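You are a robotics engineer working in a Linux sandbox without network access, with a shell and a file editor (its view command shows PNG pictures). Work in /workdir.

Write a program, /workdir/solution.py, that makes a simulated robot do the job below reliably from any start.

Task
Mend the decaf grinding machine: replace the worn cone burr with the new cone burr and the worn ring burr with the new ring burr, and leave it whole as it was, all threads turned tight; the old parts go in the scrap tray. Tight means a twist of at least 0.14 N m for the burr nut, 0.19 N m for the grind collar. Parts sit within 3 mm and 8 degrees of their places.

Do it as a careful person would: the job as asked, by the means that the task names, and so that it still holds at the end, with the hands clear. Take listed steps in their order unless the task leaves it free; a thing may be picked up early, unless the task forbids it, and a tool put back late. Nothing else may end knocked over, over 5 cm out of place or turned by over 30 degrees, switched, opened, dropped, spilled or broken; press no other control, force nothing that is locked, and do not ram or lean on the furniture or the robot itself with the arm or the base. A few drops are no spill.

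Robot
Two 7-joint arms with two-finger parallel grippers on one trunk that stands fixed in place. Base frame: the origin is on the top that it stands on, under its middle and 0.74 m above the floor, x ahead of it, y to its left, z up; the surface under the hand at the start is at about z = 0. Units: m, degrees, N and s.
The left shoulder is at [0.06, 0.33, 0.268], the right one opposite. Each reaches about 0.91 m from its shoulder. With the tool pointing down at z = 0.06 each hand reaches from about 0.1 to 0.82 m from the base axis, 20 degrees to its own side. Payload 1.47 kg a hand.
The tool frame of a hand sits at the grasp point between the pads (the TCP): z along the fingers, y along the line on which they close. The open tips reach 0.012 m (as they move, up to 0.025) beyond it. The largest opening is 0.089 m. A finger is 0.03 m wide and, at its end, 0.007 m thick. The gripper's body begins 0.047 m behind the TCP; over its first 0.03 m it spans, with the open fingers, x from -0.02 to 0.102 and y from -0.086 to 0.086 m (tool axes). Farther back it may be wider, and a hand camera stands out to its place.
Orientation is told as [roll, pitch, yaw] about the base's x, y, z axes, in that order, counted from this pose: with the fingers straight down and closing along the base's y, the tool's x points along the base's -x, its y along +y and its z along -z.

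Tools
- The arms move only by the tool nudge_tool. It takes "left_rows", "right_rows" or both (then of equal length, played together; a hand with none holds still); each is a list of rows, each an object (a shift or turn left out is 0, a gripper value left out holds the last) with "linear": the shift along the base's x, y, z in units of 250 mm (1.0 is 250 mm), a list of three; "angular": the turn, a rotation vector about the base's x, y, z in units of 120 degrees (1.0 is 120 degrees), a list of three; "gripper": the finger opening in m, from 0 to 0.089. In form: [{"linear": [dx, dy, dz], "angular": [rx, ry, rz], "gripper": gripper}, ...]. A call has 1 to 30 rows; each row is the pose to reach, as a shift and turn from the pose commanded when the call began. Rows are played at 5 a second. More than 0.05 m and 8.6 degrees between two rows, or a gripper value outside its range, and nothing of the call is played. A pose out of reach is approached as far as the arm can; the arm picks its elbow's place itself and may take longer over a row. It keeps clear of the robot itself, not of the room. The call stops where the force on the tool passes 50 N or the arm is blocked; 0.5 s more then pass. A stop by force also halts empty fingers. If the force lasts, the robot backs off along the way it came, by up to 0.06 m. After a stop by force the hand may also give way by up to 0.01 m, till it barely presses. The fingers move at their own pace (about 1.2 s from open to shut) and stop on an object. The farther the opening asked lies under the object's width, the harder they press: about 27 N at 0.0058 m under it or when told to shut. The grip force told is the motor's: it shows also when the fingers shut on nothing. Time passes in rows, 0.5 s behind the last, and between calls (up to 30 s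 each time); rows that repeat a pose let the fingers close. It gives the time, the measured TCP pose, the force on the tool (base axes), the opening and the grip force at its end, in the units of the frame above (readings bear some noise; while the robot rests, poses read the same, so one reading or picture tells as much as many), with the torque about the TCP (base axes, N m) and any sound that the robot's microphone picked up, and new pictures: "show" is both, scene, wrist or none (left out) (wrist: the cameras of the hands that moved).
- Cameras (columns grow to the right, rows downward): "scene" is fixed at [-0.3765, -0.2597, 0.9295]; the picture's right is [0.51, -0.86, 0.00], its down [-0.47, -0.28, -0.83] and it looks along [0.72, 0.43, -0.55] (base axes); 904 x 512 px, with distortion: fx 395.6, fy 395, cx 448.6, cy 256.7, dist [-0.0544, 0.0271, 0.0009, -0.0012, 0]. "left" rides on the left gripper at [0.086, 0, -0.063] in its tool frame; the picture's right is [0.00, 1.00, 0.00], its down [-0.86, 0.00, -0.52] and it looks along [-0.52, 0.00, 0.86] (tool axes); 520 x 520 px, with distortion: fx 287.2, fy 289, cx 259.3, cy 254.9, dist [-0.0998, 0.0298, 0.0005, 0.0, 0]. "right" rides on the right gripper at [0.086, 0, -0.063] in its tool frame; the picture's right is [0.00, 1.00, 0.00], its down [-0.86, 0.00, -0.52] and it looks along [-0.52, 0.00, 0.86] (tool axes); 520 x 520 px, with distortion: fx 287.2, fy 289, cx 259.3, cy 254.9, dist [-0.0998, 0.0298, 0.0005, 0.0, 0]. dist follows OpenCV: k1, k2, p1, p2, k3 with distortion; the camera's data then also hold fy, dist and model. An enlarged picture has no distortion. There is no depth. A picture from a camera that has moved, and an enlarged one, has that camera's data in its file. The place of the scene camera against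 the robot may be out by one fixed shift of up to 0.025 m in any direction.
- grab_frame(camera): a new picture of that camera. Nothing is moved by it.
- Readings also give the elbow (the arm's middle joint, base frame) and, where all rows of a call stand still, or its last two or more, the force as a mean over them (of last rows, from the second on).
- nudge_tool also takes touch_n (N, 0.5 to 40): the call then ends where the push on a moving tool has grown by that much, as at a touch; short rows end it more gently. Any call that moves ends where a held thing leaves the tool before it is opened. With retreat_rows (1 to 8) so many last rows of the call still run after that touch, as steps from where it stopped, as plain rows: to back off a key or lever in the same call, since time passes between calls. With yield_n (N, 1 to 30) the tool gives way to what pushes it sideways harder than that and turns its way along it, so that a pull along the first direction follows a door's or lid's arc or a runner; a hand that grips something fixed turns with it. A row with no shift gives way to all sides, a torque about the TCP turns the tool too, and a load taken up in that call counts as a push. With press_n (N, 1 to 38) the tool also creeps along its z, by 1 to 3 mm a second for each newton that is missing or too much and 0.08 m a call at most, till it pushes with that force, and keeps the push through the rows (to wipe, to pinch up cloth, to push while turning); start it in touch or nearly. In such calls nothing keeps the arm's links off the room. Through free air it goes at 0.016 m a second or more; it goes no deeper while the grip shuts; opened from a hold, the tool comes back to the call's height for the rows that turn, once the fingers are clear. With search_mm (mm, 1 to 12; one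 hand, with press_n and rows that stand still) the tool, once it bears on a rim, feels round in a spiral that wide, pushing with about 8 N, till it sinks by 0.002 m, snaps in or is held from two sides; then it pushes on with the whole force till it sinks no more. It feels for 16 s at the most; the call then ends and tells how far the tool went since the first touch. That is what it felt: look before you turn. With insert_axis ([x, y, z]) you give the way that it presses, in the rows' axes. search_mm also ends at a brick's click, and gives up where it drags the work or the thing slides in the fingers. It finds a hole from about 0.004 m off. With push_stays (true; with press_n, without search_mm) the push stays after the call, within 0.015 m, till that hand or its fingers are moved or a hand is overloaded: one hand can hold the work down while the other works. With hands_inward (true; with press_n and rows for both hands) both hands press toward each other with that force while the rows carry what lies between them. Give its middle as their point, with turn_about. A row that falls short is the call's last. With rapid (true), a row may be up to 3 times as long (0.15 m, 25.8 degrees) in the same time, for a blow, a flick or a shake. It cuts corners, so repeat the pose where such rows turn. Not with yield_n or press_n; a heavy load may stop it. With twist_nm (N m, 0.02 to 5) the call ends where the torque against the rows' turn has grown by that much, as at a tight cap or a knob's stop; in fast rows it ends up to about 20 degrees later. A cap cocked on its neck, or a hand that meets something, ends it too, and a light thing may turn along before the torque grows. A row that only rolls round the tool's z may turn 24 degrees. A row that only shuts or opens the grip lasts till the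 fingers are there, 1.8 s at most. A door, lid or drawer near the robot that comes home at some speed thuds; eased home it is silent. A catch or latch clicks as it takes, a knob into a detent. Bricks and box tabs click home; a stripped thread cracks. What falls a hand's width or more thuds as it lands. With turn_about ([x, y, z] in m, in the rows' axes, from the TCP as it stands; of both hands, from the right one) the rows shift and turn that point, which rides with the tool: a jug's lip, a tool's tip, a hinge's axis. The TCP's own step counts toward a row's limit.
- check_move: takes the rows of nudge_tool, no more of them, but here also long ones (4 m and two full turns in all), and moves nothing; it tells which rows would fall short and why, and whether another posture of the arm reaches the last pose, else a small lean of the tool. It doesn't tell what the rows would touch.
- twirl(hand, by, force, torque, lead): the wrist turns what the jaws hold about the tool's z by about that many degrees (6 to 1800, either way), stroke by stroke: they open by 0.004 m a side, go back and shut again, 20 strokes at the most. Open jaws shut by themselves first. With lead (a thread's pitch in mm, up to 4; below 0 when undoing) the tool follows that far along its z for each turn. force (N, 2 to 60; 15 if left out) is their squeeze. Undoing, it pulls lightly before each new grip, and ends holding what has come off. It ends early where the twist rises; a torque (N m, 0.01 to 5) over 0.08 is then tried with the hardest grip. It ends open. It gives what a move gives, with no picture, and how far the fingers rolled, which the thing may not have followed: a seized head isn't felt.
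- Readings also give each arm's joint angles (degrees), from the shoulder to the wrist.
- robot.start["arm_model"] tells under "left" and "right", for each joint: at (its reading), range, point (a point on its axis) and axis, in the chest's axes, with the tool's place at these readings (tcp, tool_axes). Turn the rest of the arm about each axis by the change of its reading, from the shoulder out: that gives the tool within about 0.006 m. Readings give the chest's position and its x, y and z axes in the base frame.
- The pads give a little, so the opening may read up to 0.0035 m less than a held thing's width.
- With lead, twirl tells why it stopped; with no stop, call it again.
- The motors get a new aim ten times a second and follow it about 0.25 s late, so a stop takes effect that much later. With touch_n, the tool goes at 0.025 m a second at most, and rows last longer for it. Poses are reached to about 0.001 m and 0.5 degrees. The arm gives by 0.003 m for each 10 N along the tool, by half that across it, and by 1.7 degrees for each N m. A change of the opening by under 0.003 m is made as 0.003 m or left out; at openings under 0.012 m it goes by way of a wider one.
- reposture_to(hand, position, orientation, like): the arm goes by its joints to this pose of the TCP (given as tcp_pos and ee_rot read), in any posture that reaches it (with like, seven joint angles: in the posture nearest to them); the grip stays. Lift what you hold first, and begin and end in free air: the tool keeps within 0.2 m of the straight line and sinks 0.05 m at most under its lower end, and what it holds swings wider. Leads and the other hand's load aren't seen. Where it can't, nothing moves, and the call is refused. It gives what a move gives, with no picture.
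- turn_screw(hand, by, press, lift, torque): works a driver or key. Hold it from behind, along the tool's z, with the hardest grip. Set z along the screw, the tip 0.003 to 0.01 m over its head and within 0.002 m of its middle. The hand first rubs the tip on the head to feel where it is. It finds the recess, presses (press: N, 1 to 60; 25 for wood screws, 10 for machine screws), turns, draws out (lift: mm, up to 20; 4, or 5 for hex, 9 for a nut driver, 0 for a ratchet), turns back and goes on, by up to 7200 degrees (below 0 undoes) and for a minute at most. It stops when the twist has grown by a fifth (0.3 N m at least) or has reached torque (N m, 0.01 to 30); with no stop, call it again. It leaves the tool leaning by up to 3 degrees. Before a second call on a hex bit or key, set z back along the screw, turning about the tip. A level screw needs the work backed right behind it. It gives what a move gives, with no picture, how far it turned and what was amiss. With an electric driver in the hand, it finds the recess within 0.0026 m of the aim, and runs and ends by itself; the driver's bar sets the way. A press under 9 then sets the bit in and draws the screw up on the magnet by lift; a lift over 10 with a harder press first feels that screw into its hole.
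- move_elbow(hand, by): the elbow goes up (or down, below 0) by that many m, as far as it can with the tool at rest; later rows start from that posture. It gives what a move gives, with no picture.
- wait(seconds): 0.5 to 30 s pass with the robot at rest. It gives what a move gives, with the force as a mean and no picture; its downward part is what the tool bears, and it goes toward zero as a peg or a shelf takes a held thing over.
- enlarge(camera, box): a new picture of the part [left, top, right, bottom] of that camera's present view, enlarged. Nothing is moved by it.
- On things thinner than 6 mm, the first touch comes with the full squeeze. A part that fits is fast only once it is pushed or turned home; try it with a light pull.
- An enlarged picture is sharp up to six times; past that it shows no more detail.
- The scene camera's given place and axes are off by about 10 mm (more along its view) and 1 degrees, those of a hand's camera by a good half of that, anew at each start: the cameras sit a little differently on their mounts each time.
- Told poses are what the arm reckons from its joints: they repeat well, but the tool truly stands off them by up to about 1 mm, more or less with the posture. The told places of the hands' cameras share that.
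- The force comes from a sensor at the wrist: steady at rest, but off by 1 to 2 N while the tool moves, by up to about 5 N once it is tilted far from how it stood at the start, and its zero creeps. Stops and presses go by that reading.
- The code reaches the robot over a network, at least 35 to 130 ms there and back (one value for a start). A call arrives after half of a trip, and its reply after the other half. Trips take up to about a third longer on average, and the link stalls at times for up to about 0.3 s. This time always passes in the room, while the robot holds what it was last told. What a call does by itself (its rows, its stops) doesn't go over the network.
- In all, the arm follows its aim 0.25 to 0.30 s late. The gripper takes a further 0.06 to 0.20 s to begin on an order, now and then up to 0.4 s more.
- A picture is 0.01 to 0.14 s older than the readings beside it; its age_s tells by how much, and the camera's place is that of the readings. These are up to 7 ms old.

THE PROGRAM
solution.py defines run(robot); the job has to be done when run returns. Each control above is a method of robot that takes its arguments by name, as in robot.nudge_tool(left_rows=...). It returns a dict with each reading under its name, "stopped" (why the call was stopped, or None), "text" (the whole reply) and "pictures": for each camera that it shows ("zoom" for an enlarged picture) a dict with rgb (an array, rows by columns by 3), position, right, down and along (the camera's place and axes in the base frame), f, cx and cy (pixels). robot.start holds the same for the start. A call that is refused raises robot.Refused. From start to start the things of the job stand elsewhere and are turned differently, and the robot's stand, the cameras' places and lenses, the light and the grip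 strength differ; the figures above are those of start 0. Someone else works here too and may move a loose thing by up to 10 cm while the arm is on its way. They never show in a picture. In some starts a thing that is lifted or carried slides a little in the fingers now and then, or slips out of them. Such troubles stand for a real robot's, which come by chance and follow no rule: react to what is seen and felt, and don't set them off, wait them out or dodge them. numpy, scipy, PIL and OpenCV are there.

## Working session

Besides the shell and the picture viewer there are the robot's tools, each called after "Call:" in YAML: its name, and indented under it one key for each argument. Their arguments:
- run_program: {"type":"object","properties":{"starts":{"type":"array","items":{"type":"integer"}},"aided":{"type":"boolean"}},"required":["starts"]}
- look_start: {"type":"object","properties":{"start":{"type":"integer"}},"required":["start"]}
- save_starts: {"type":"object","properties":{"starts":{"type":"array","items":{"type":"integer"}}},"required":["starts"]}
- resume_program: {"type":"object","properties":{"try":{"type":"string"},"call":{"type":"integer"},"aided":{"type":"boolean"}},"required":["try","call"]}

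Start 0 reads:
time_s: 0.0
left_tcp_pos: [0.3506, 0.1747, 0.4375]
left_ee_rot: [0.0, 0.0, 0.0]
left_ft_force: [0.1, 0.1, 0.0]
left_wrist_torque: [-0.01, 0.01, 0.0]
left_finger_gap: 0.0888
left_finger_force: 0.1
left_joint angles: [52.0, -25.9, -16.3, 105.7, -7.1, 99.2, -143.8]
left_elbow: [0.021, 0.4039, 0.554]
right_tcp_pos: [0.3686, -0.1317, 0.4817]
right_ee_rot: [0.0, 0.0, 0.0]
right_ft_force: [-0.1, 0.1, -0.1]
right_wrist_torque: [-0.01, -0.02, 0.0]
right_finger_gap: 0.0888
right_finger_force: 0.0
right_joint angles: [60.9, -15.3, -21.5, 88.9, -5.8, 105.4, -141.5]
right_elbow: [0.0621, -0.3661, 0.5639]
chest position: [-0.0002, -0.0001, 0.2681]
chest axes: [[1.0, 0.0, 0.0], [0.0, 1.0, 0.0], [0.0, 0.0, 1.0]]
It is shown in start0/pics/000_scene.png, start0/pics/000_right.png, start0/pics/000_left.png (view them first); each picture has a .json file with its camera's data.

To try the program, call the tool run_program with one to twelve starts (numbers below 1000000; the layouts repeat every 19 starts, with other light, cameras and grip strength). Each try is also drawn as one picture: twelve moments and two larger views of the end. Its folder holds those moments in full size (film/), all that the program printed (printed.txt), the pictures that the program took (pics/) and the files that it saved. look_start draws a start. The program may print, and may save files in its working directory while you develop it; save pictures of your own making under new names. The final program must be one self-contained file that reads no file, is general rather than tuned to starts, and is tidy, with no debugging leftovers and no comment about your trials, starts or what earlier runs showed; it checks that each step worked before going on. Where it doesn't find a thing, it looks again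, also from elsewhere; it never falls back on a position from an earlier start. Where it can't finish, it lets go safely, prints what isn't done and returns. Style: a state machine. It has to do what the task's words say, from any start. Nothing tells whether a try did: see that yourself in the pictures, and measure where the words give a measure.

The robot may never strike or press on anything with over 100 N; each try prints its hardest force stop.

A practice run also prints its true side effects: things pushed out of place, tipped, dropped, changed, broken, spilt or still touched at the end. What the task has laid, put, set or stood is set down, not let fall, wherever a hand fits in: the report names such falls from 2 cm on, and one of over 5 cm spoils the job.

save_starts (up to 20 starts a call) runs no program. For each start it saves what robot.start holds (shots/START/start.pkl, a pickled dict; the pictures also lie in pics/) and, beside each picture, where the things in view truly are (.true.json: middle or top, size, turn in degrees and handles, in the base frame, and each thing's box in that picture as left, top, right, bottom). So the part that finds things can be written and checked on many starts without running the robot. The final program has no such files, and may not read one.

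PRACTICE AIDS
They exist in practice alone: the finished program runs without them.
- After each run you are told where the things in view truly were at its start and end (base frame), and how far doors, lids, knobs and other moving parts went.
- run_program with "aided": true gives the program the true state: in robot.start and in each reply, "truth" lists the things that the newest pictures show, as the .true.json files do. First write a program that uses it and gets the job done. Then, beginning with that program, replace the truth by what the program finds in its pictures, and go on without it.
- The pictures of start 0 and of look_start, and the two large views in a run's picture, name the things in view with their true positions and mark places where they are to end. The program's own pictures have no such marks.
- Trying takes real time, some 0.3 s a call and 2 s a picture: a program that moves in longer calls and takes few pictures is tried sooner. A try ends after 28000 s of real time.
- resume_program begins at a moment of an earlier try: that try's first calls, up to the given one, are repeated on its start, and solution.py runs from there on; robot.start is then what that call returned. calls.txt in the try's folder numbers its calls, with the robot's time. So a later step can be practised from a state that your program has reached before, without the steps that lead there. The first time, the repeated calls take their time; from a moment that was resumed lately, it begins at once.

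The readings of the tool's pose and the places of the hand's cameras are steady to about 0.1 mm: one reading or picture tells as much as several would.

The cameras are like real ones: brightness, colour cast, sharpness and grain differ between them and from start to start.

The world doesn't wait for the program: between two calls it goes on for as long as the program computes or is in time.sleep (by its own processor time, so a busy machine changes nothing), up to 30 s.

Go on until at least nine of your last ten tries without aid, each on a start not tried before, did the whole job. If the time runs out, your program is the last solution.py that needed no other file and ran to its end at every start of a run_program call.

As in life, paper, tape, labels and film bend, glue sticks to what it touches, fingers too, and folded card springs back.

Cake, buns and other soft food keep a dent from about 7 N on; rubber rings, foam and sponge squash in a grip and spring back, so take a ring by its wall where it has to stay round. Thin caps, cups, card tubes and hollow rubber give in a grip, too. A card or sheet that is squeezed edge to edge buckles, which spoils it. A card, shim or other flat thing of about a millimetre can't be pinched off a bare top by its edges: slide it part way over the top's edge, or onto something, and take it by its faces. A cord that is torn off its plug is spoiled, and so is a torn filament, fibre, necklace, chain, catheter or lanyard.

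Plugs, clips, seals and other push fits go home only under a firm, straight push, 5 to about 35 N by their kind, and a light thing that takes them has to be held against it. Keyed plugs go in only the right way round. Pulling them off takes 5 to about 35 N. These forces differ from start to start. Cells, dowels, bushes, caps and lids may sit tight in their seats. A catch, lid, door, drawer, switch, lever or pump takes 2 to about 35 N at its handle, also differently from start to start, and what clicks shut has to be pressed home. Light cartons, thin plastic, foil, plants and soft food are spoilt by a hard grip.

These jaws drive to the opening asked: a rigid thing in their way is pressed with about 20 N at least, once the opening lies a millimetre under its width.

```bash
cd /workdir; ls -laR . | head -50; cat start0/pics/*.json; nproc; free -g; python3 -c "import cv2, scipy, numpy; print(cv2.__version__, scipy.__version__, numpy.__version__)"
```

```text
.:
total 16
drwxr-xr-x  4 agent agent 4096 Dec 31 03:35 .
drwxr-xr-x 22 root  root  4096 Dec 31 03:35 ..
drwxr-xr-x  2 agent agent 4096 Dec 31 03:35 pics
drwxr-xr-x  3 agent agent 4096 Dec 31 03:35 start0

./pics:
total 8
drwxr-xr-x 2 agent agent 4096 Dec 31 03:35 .
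drwxr-xr-x 4 agent agent 4096 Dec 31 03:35 ..

./start0:
total 12
drwxr-xr-x 3 agent agent 4096 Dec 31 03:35 .
drwxr-xr-x 4 agent agent 4096 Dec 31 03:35 ..
drwxr-xr-x 2 agent agent 4096 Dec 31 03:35 pics

./start0/pics:
total 1576
drwxr-xr-x 2 agent agent   4096 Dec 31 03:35 .
drwxr-xr-x 3 agent agent   4096 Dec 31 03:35 ..
-rw-r--r-- 1 agent agent    267 Jan  1  1970 000_left.json
-rw-r--r-- 1 agent agent 426984 Jan  1  1970 000_left.png
-rw-r--r-- 1 agent agent    272 Jan  1  1970 000_right.json
-rw-r--r-- 1 agent agent 409640 Jan  1  1970 000_right.png
-rw-r--r-- 1 agent agent    279 Jan  1  1970 000_scene.json
-rw-r--r-- 1 agent agent 746708 Jan  1  1970 000_scene.png
{"position": [0.2647, 0.1738, 0.5013], "right": [0.0009, 1.0, -0.0], "down": [0.8561, -0.0007, 0.517], "along": [0.517, -0.0005, -0.8561], "f": 287.2, "cx": 259.3, "cy": 254.9, "fy": 289.0, "dist": [-0.0998, 0.0298, 0.0005, 0.0, 0], "model": "radial", "age_s": 0.021}{"position": [0.2823, -0.1318, 0.5454], "right": [0.0009, 1.0, -0.001], "down": [0.8563, -0.0003, 0.5165], "along": [0.5165, -0.0013, -0.8563], "f": 287.2, "cx": 259.3, "cy": 254.9, "fy": 289.0, "dist": [-0.0998, 0.0298, 0.0005, 0.0, 0], "model": "radial", "age_s": 0.026}{"position": [-0.3765, -0.2597, 0.9295], "right": [0.5115, -0.8593, 0.0], "down": [-0.4748, -0.2827, -0.8335], "along": [0.7162, 0.4263, -0.5526], "f": 395.6, "cx": 448.6, "cy": 256.7, "fy": 395.0, "dist": [-0.0544, 0.0271, 0.0009, -0.0012, 0], "model": "radial", "age_s": 0.103}2
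               total        used        free      shared  buff/cache   available
Mem:               3           0           3           0           0           3
Swap:              0           0           0
4.12.0 1.16.1 2.3.5
```

View /workdir/start0/pics/000_scene.png

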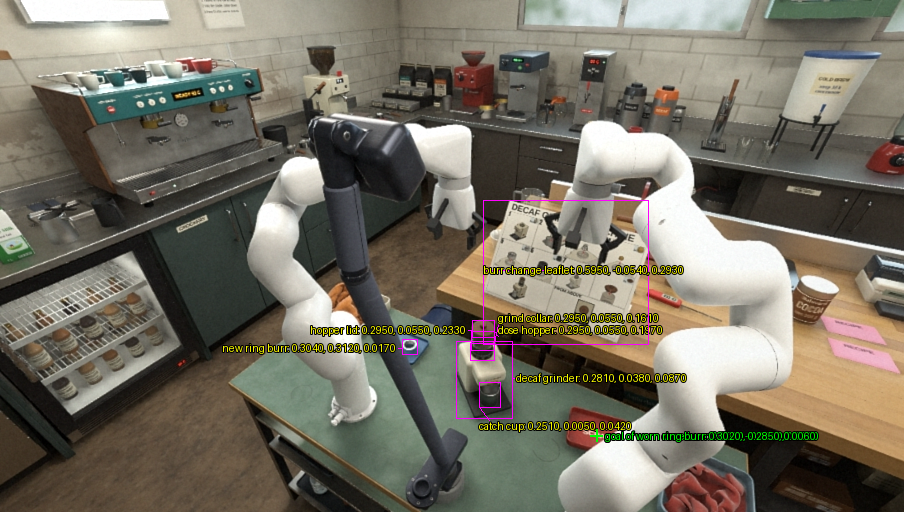

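View /workdir/start0/pics/000_right.png

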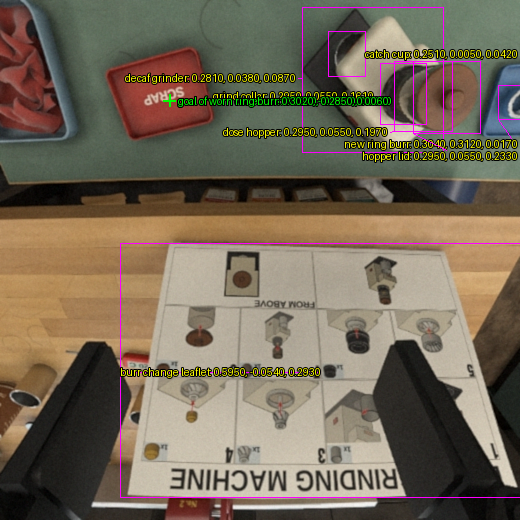

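View /workdir/start0/pics/000_left.png

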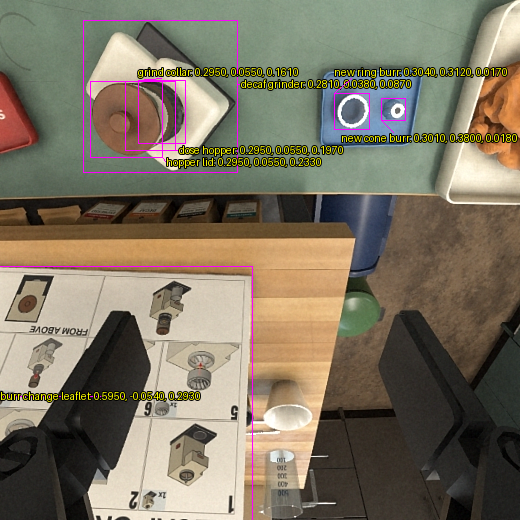

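Call:
save_starts:
  starts: [0,1,2,3,4,5,6,7,8,9,10,11,12,13,14,15,16,17,18]

```text
shots/0: start.pkl, pics/000_scene.true.json, pics/000_right.true.json, pics/000_left.true.json
shots/1: start.pkl, pics/000_scene.true.json, pics/000_right.true.json, pics/000_left.true.json
shots/2: start.pkl, pics/000_scene.true.json, pics/000_right.true.json, pics/000_left.true.json
shots/3: start.pkl, pics/000_scene.true.json, pics/000_right.true.json, pics/000_left.true.json
shots/4: start.pkl, pics/000_scene.true.json, pics/000_right.true.json, pics/000_left.true.json
shots/5: start.pkl, pics/000_scene.true.json, pics/000_right.true.json, pics/000_left.true.json
shots/6: start.pkl, pics/000_scene.true.json, pics/000_right.true.json, pics/000_left.true.json
shots/7: start.pkl, pics/000_scene.true.json, pics/000_right.true.json, pics/000_left.true.json
shots/8: start.pkl, pics/000_scene.true.json, pics/000_right.true.json, pics/000_left.true.json
shots/9: start.pkl, pics/000_scene.true.json, pics/000_right.true.json, pics/000_left.true.json
shots/10: start.pkl, pics/000_scene.true.json, pics/000_right.true.json, pics/000_left.true.json
shots/11: start.pkl, pics/000_scene.true.json, pics/000_right.true.json, pics/000_left.true.json
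shots/12: start.pkl, pics/000_scene.true.json, pics/000_right.true.json, pics/000_left.true.json
shots/13: start.pkl, pics/000_scene.true.json, pics/000_right.true.json, pics/000_left.true.json
shots/14: start.pkl, pics/000_scene.true.json, pics/000_right.true.json, pics/000_left.true.json
shots/15: start.pkl, pics/000_scene.true.json, pics/000_right.true.json, pics/000_left.true.json
shots/16: start.pkl, pics/000_scene.true.json, pics/000_right.true.json, pics/000_left.true.json
shots/17: start.pkl, pics/000_scene.true.json, pics/000_right.true.json, pics/000_left.true.json
shots/18: start.pkl, pics/000_scene.true.json, pics/000_right.true.json, pics/000_left.true.json
```

```bash
cd /workdir; ls shots/0 shots/0/pics; cat shots/0/pics/*.true.json; python3 -c "
import pickle
s=pickle.load(open('shots/0/start.pkl','rb'))
for k,v in s.items():
    if k=='pictures':
        for c,p in v.items(): print(c,{a:(b if a!='rgb' else b.shape) for a,b in p.items()})
    else: print(k,v)
"
```

```text
shots/0:
pics
start.pkl

shots/0/pics:
000_left.json
000_left.png
000_left.true.json
000_right.json
000_right.png
000_right.true.json
000_scene.json
000_scene.png
000_scene.true.json
{"time_s": 0.0, "things": [{"name": "decaf grinder", "centre": [0.281, 0.038, 0.087], "size": [0.112, 0.164, 0.174], "yaw": -42.0, "tilt": 0, "foot_top_z": [0.0, 0.174], "box": [83, 20, 237, 172]}, {"name": "new cone burr", "centre": [0.301, 0.38, 0.018], "size": [0.031, 0.031, 0.024], "yaw": -87.0, "tilt": 0, "foot_top_z": [0.006, 0.03], "box": [381, 98, 405, 120]}, {"name": "new ring burr", "centre": [0.304, 0.312, 0.017], "size": [0.048, 0.048, 0.022], "yaw": -87.0, "tilt": 0, "foot_top_z": [0.006, 0.028], "box": [334, 93, 369, 129]}, {"name": "dose hopper", "centre": [0.295, 0.055, 0.197], "size": [0.06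, 0.06, 0.06], "yaw": -42.0, "tilt": 0, "foot_top_z": [0.167, 0.227], "box": [125, 81, 175, 150]}, {"name": "hopper lid", "centre": [0.295, 0.055, 0.233], "size": [0.06, 0.06, 0.026], "yaw": -42.0, "tilt": 0, "foot_top_z": [0.22, 0.246], "box": [90, 81, 162, 157]}, {"name": "catch cup", "centre": [0.251, 0.005, 0.042], "size": [0.055, 0.054, 0.056], "yaw": -42.0, "tilt": 0, "foot_top_z": [0.014, 0.07]}, {"name": "grind collar", "centre": [0.295, 0.055, 0.161], "size": [0.063, 0.063, 0.036], "yaw": -42.0, "tilt": 0, "foot_top_z": [0.143, 0.179], "box": [138, 80, 185, 143]}, {"name": "burr scrap tray", "top": [0.302, -0.285, 0.006], "size": [0.144, 0.104], "yaw": -79.0}, {"name": "burr change leaflet", "centre": [0.595, -0.054, 0.293], "size": [0.42, 0.193, 0.265], "yaw": -92.0, "tilt": 0, "foot_top_z": [0.16, 0.425], "box": [-8, 266, 252, 524]}]}{"time_s": 0.0, "things": [{"name": "decaf grinder", "centre": [0.281, 0.038, 0.087], "size": [0.112, 0.164, 0.174], "yaw": -42.0, "tilt": 0, "foot_top_z": [0.0, 0.174], "box": [302, 7, 443, 152]}, {"name": "new cone burr", "centre": [0.301, 0.38, 0.018], "size": [0.031, 0.031, 0.024], "yaw": -87.0, "tilt": 0, "foot_top_z": [0.006, 0.03]}, {"name": "new ring burr", "centre": [0.304, 0.312, 0.017], "size": [0.048, 0.048, 0.022], "yaw": -87.0, "tilt": 0, "foot_top_z": [0.006, 0.028], "box": [498, 85, 524, 119]}, {"name": "dose hopper", "centre": [0.295, 0.055, 0.197], "size": [0.06, 0.06, 0.06], "yaw": -42.0, "tilt": 0, "foot_top_z": [0.167, 0.227], "box": [394, 61, 452, 131]}, {"name": "hopper lid", "centre": [0.295, 0.055, 0.233], "size": [0.06, 0.06, 0.026], "yaw": -42.0, "tilt": 0, "foot_top_z": [0.22, 0.246], "box": [413, 61, 480, 133]}, {"name": "catch cup", "centre": [0.251, 0.005, 0.042], "size": [0.055, 0.054, 0.056], "yaw":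 -42.0, "tilt": 0, "foot_top_z": [0.014, 0.07], "box": [328, 31, 365, 76]}, {"name": "grind collar", "centre": [0.295, 0.055, 0.161], "size": [0.063, 0.063, 0.036], "yaw": -42.0, "tilt": 0, "foot_top_z": [0.143, 0.179], "box": [380, 63, 426, 124]}, {"name": "burr scrap tray", "top": [0.302, -0.285, 0.006], "size": [0.144, 0.104], "yaw": -79.0}, {"name": "burr change leaflet", "centre": [0.595, -0.054, 0.293], "size": [0.42, 0.193, 0.265], "yaw": -92.0, "tilt": 0, "foot_top_z": [0.16, 0.425], "box": [120, 243, 521, 497]}]}{"time_s": 0.0, "things": [{"name": "decaf grinder", "centre": [0.281, 0.038, 0.087], "size": [0.112, 0.164, 0.174], "yaw": -42.0, "tilt": 0, "foot_top_z": [0.0, 0.174], "box": [456, 341, 512, 418]}, {"name": "new cone burr", "centre": [0.301, 0.38, 0.018], "size": [0.031, 0.031, 0.024], "yaw": -87.0, "tilt": 0, "foot_top_z": [0.006, 0.03]}, {"name": "new ring burr", "centre": [0.304, 0.312, 0.017], "size": [0.048, 0.048, 0.022], "yaw": -87.0, "tilt": 0, "foot_top_z": [0.006, 0.028], "box": [402, 339, 417, 354]}, {"name": "dose hopper", "centre": [0.295, 0.055, 0.197], "size": [0.06, 0.06, 0.06], "yaw": -42.0, "tilt": 0, "foot_top_z": [0.167, 0.227], "box": [471, 331, 494, 350]}, {"name": "hopper lid", "centre": [0.295, 0.055, 0.233], "size": [0.06, 0.06, 0.026], "yaw": -42.0, "tilt": 0, "foot_top_z": [0.22, 0.246], "box": [472, 320, 494, 337]}, {"name": "catch cup", "centre": [0.251, 0.005, 0.042], "size": [0.055, 0.054, 0.056], "yaw": -42.0, "tilt": 0, "foot_top_z": [0.014, 0.07], "box": [479, 382, 500, 407]}, {"name": "grind collar", "centre": [0.295, 0.055, 0.161], "size": [0.063, 0.063, 0.036], "yaw": -42.0, "tilt": 0, "foot_top_z": [0.143, 0.179], "box": [470, 343, 494, 360]}, {"name": "burr scrap tray", "top": [0.302, -0.285, 0.006], "size": [0.144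, 0.104], "yaw": -79.0}, {"name": "burr change leaflet", "centre": [0.595, -0.054, 0.293], "size": [0.42, 0.193, 0.265], "yaw": -92.0, "tilt": 0, "foot_top_z": [0.16, 0.425], "box": [483, 200, 648, 344]}]}stopped None
text time_s: 0.0
left_tcp_pos: [0.3506, 0.1747, 0.4375]
left_ee_rot: [0.0, 0.0, 0.0]
left_ft_force: [0.1, 0.1, 0.0]
left_wrist_torque: [-0.01, 0.01, 0.0]
left_finger_gap: 0.0888
left_finger_force: 0.1
left_joint angles: [52.0, -25.9, -16.3, 105.7, -7.1, 99.2, -143.8]
left_elbow: [0.021, 0.4039, 0.554]
right_tcp_pos: [0.3686, -0.1317, 0.4817]
right_ee_rot: [0.0, 0.0, 0.0]
right_ft_force: [-0.1, 0.1, -0.1]
right_wrist_torque: [-0.01, -0.02, 0.0]
right_finger_gap: 0.0888
right_finger_force: 0.0
right_joint angles: [60.9, -15.3, -21.5, 88.9, -5.8, 105.4, -141.5]
right_elbow: [0.0621, -0.3661, 0.5639]
chest position: [-0.0002, -0.0001, 0.2681]
chest axes: [[1.0, 0.0, 0.0], [0.0, 1.0, 0.0], [0.0, 0.0, 1.0]]
time_s 0.0
left_tcp_pos [0.3506, 0.1747, 0.4375]
left_ee_rot [0.0, 0.0, 0.0]
left_ft_force [0.1, 0.1, 0.0]
left_wrist_torque [-0.01, 0.01, 0.0]
left_finger_gap 0.0888
left_finger_force 0.1
left_joint angles [52.0, -25.9, -16.3, 105.7, -7.1, 99.2, -143.8]
left_elbow [0.021, 0.4039, 0.554]
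right_tcp_pos [0.3686, -0.1317, 0.4817]
right_ee_rot [0.0, 0.0, 0.0]
right_ft_force [-0.1, 0.1, -0.1]
right_wrist_torque [-0.01, -0.02, 0.0]
right_finger_gap 0.0888
right_finger_force 0.0
right_joint angles [60.9, -15.3, -21.5, 88.9, -5.8, 105.4, -141.5]
right_elbow [0.0621, -0.3661, 0.5639]
chest position [-0.0002, -0.0001, 0.2681]
chest axes [[1.0, 0.0, 0.0], [0.0, 1.0, 0.0], [0.0, 0.0, 1.0]]
scene {'position': array([-0.3765, -0.2597,  0.9295]), 'right': array([ 0.5115, -0.8593,  0.    ]), 'down': array([-0.4748, -0.2827, -0.8335]), 'along': array([ 0.7162,  0.4263, -0.5526]), 'f': 395.6, 'cx': 448.6, 'cy': 256.7, 'fy': 395.0, 'dist': array([-0.0544,  0.0271,  0.0009, -0.0012,  0.    ]), 'model': 'radial', 'age_s': 0.103, 'rgb': (512, 904, 3)}
right {'position': array([ 0.2823, -0.1318,  0.5454]), 'right': array([ 9.e-04,  1.e+00, -1.e-03]), 'down': array([ 8.563e-01, -3.000e-04,  5.165e-01]), 'along': array([ 0.5165, -0.0013, -0.8563]), 'f': 287.2, 'cx': 259.3, 'cy': 254.9, 'fy': 289.0, 'dist': array([-0.0998,  0.0298,  0.0005,  0.    ,  0.    ]), 'model': 'radial', 'age_s': 0.026, 'rgb': (520, 520, 3)}
left {'position': array([0.2647, 0.1738, 0.5013]), 'right': array([ 9.e-04,  1.e+00, -0.e+00]), 'down': array([ 8.561e-01, -7.000e-04,  5.170e-01]), 'along': array([ 5.170e-01, -5.000e-04, -8.561e-01]), 'f': 287.2, 'cx': 259.3, 'cy': 254.9, 'fy': 289.0, 'dist': array([-0.0998,  0.0298,  0.0005,  0.    ,  0.    ]), 'model': 'radial', 'age_s': 0.021, 'rgb': (520, 520, 3)}
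arm_model {'left': {'at': [52.05, -25.86, -16.27, 105.67, -7.1, 99.23, -143.8], 'range': [[-175.0, 175.0], [-116.0, 118.0], [-175.0, 175.0], [-3.0, 181.0], [-175.0, 175.0], [-95.0, 178.0], [-175.0, 175.0]], 'point': [[0.06, 0.33, 0.0], [0.06, 0.33, 0.0], [-0.0186, 0.4308, 0.2637], [0.0209, 0.4041, 0.2857], [0.2895, 0.2195, 0.4164], [0.2895, 0.2195, 0.4164], [0.3508, 0.1746, 0.3194]], 'axis': [[0.0, 0.0, -1.0], [0.7885, 0.615, 0.0], [0.2683, -0.3439, -0.8999], [0.6019, 0.7892, -0.1222], [-0.7967, 0.5828, -0.1601], [0.5904, 0.8071, -0.0001], [0.0003, 0.0, 1.0]], 'slides': [False, False, False, False, False, False, False], 'tcp': [0.3507, 0.1746, 0.1696], 'tool_axes': [[-1.0, -0.0002, 0.0003], [-0.0002, 1.0, 0.0], [-0.0003, 0.0, -1.0]]}, 'right': {'at': [60.87, -15.31, -21.51, 88.88, -5.77, 105.39, -141.48], 'range': [[-175.0, 175.0], [-116.0, 118.0], [-175.0, 175.0], [-3.0, 181.0], [-175.0, 175.0], [-95.0, 178.0], [-175.0, 175.0]], 'point': [[0.06, -0.33, 0.0], [0.06, -0.33, 0.0], [0.0223, -0.3976, 0.2826], [0.0621, -0.3658, 0.2955], [0.3094, -0.1789, 0.4605], [0.3094, -0.1789, 0.4605], [0.3688, -0.1316, 0.3634]], 'axis': [[0.0, 0.0, 1.0], [-0.8735, 0.4868, 0.0], [-0.1286, -0.2307, 0.9645], [-0.6405, 0.7618, 0.0968], [0.7545, 0.6007, 0.2644], [-0.6228, 0.7823, -0.0001], [-0.0007, -0.0007, -1.0]], 'slides': [False, False, False, False, False, False, False], 'tcp': [0.3687, -0.1317, 0.2136], 'tool_axes': [[-1.0, -0.0001, 0.0007], [-0.0001, 1.0, -0.0007], [-0.0007, -0.0007, -1.0]]}}
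```

```bash
cd /workdir; cat > /tmp/tab.py <<'E'
import json,glob
for s in range(19):
    T={}
    for c in ['scene','left','right']:
        for t in json.load(open(f'shots/{s}/pics/000_{c}.true.json'))['things']:
            T[t['name']]=t
    print('---',s)
    for n,t in T.items():
        print('  ',n,t.get('centre',t.get('top')),t['size'],t['yaw'],t.get('foot_top_z'), {k:v for k,v in t.items() if k not in('name','centre','top','size','yaw','foot_top_z','box','tilt')})
E
python3 /tmp/tab.py
mkdir -p tmp; python3 -c "
import cv2,numpy as np
for c in ['left','right']:
    ims=[cv2.resize(cv2.imread(f'shots/{s}/pics/000_{c}.png'),(390,390),interpolation=cv2.INTER_AREA) for s in range(19)]+[np.zeros((390,390,3),np.uint8)]
    cv2.imwrite(f'tmp/all_{c}.png',np.vstack([np.hstack(ims[i*5:i*5+5]) for i in range(4)]))
ims=[cv2.resize(cv2.imread(f'shots/{s}/pics/000_scene.png'),(500,283),interpolation=cv2.INTER_AREA) for s in range(19)]+[np.zeros((283,500,3),np.uint8)]
cv2.imwrite(f'tmp/all_scene.png',np.vstack([np.hstack(ims[i*4:i*4+4]) for i in range(5)]))
"
```

```text
--- 0
   decaf grinder [0.281, 0.038, 0.087] [0.112, 0.164, 0.174] -42.0 [0.0, 0.174] {}
   new cone burr [0.301, 0.38, 0.018] [0.031, 0.031, 0.024] -87.0 [0.006, 0.03] {}
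   new ring burr [0.304, 0.312, 0.017] [0.048, 0.048, 0.022] -87.0 [0.006, 0.028] {}
   dose hopper [0.295, 0.055, 0.197] [0.06, 0.06, 0.06] -42.0 [0.167, 0.227] {}
   hopper lid [0.295, 0.055, 0.233] [0.06, 0.06, 0.026] -42.0 [0.22, 0.246] {}
   catch cup [0.251, 0.005, 0.042] [0.055, 0.054, 0.056] -42.0 [0.014, 0.07] {}
   grind collar [0.295, 0.055, 0.161] [0.063, 0.063, 0.036] -42.0 [0.143, 0.179] {}
   burr scrap tray [0.302, -0.285, 0.006] [0.144, 0.104] -79.0 None {}
   burr change leaflet [0.595, -0.054, 0.293] [0.42, 0.193, 0.265] -92.0 [0.16, 0.425] {}
--- 1
   decaf grinder [0.219, 0.2, 0.087] [0.112, 0.164, 0.174] -103.0 [0.0, 0.174] {}
   new cone burr [0.301, 0.508, 0.018] [0.031, 0.031, 0.024] -90.0 [0.006, 0.03] {}
   new ring burr [0.301, 0.44, 0.017] [0.048, 0.048, 0.022] -90.0 [0.006, 0.028] {}
   dose hopper [0.24, 0.195, 0.197] [0.06, 0.06, 0.06] -103.0 [0.167, 0.227] {}
   hopper lid [0.24, 0.195, 0.233] [0.06, 0.06, 0.026] -103.0 [0.22, 0.246] {}
   catch cup [0.176, 0.21, 0.042] [0.055, 0.054, 0.056] -103.0 [0.014, 0.07] {}
   grind collar [0.24, 0.195, 0.161] [0.063, 0.063, 0.036] -103.0 [0.143, 0.179] {}
   burr scrap tray [0.301, -0.2, 0.006] [0.144, 0.104] -84.0 None {}
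   burr change leaflet [0.571, -0.097, 0.293] [0.42, 0.193, 0.265] -87.0 [0.16, 0.425] {}
--- 2
   decaf grinder [0.199, 0.12, 0.087] [0.112, 0.164, 0.174] -51.0 [0.0, 0.174] {}
   new cone burr [0.251, 0.408, 0.018] [0.031, 0.031, 0.024] -90.0 [0.006, 0.03] {}
   new ring burr [0.251, 0.34, 0.017] [0.048, 0.048, 0.022] -90.0 [0.006, 0.028] {}
   dose hopper [0.216, 0.134, 0.197] [0.06, 0.06, 0.06] -51.0 [0.167, 0.227] {}
   hopper lid [0.216, 0.134, 0.233] [0.06, 0.06, 0.026] -51.0 [0.22, 0.246] {}
   catch cup [0.165, 0.093, 0.042] [0.055, 0.054, 0.056] -51.0 [0.014, 0.07] {}
   grind collar [0.216, 0.134, 0.161] [0.063, 0.063, 0.036] -51.0 [0.143, 0.179] {}
   burr scrap tray [0.251, -0.31, 0.006] [0.144, 0.104] -90.0 None {}
   burr change leaflet [0.54, -0.184, 0.293] [0.42, 0.193, 0.265] -91.0 [0.16, 0.425] {}
   cupping bowl [0.73, 0.115, 0.191] [0.088, 0.084, 0.061] -90.0 [0.16, 0.221] {}
--- 3
   decaf grinder [0.212, 0.159, 0.087] [0.112, 0.164, 0.174] -96.0 [0.0, 0.174] {}
   new cone burr [0.301, 0.408, 0.018] [0.031, 0.031, 0.024] -90.0 [0.006, 0.03] {}
   new ring burr [0.301, 0.34, 0.017] [0.048, 0.048, 0.022] -90.0 [0.006, 0.028] {}
   dose hopper [0.234, 0.157, 0.197] [0.06, 0.06, 0.06] -96.0 [0.167, 0.227] {}
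   hopper lid [0.234, 0.157, 0.233] [0.06, 0.06, 0.026] -96.0 [0.22, 0.246] {}
   catch cup [0.168, 0.163, 0.042] [0.055, 0.054, 0.056] -96.0 [0.014, 0.07] {}
   grind collar [0.234, 0.157, 0.161] [0.063, 0.063, 0.036] -96.0 [0.143, 0.179] {}
   burr scrap tray [0.304, -0.335, 0.006] [0.144, 0.104] -95.0 None {}
   burr change leaflet [0.564, -0.177, 0.293] [0.42, 0.193, 0.265] -95.0 [0.16, 0.425] {}Traceback (most recent call last):
  File "/tmp/tab.py", line 9, in <module>
    print('  ',n,t.get('centre',t.get('top')),t['size'],t['yaw'],t.get('foot_top_z'), {k:v for k,v in t.items() if k not in('name','centre','top','size','yaw','foot_top_z','box','tilt')})
                                              ~^^^^^^^^
KeyError: 'size'
```

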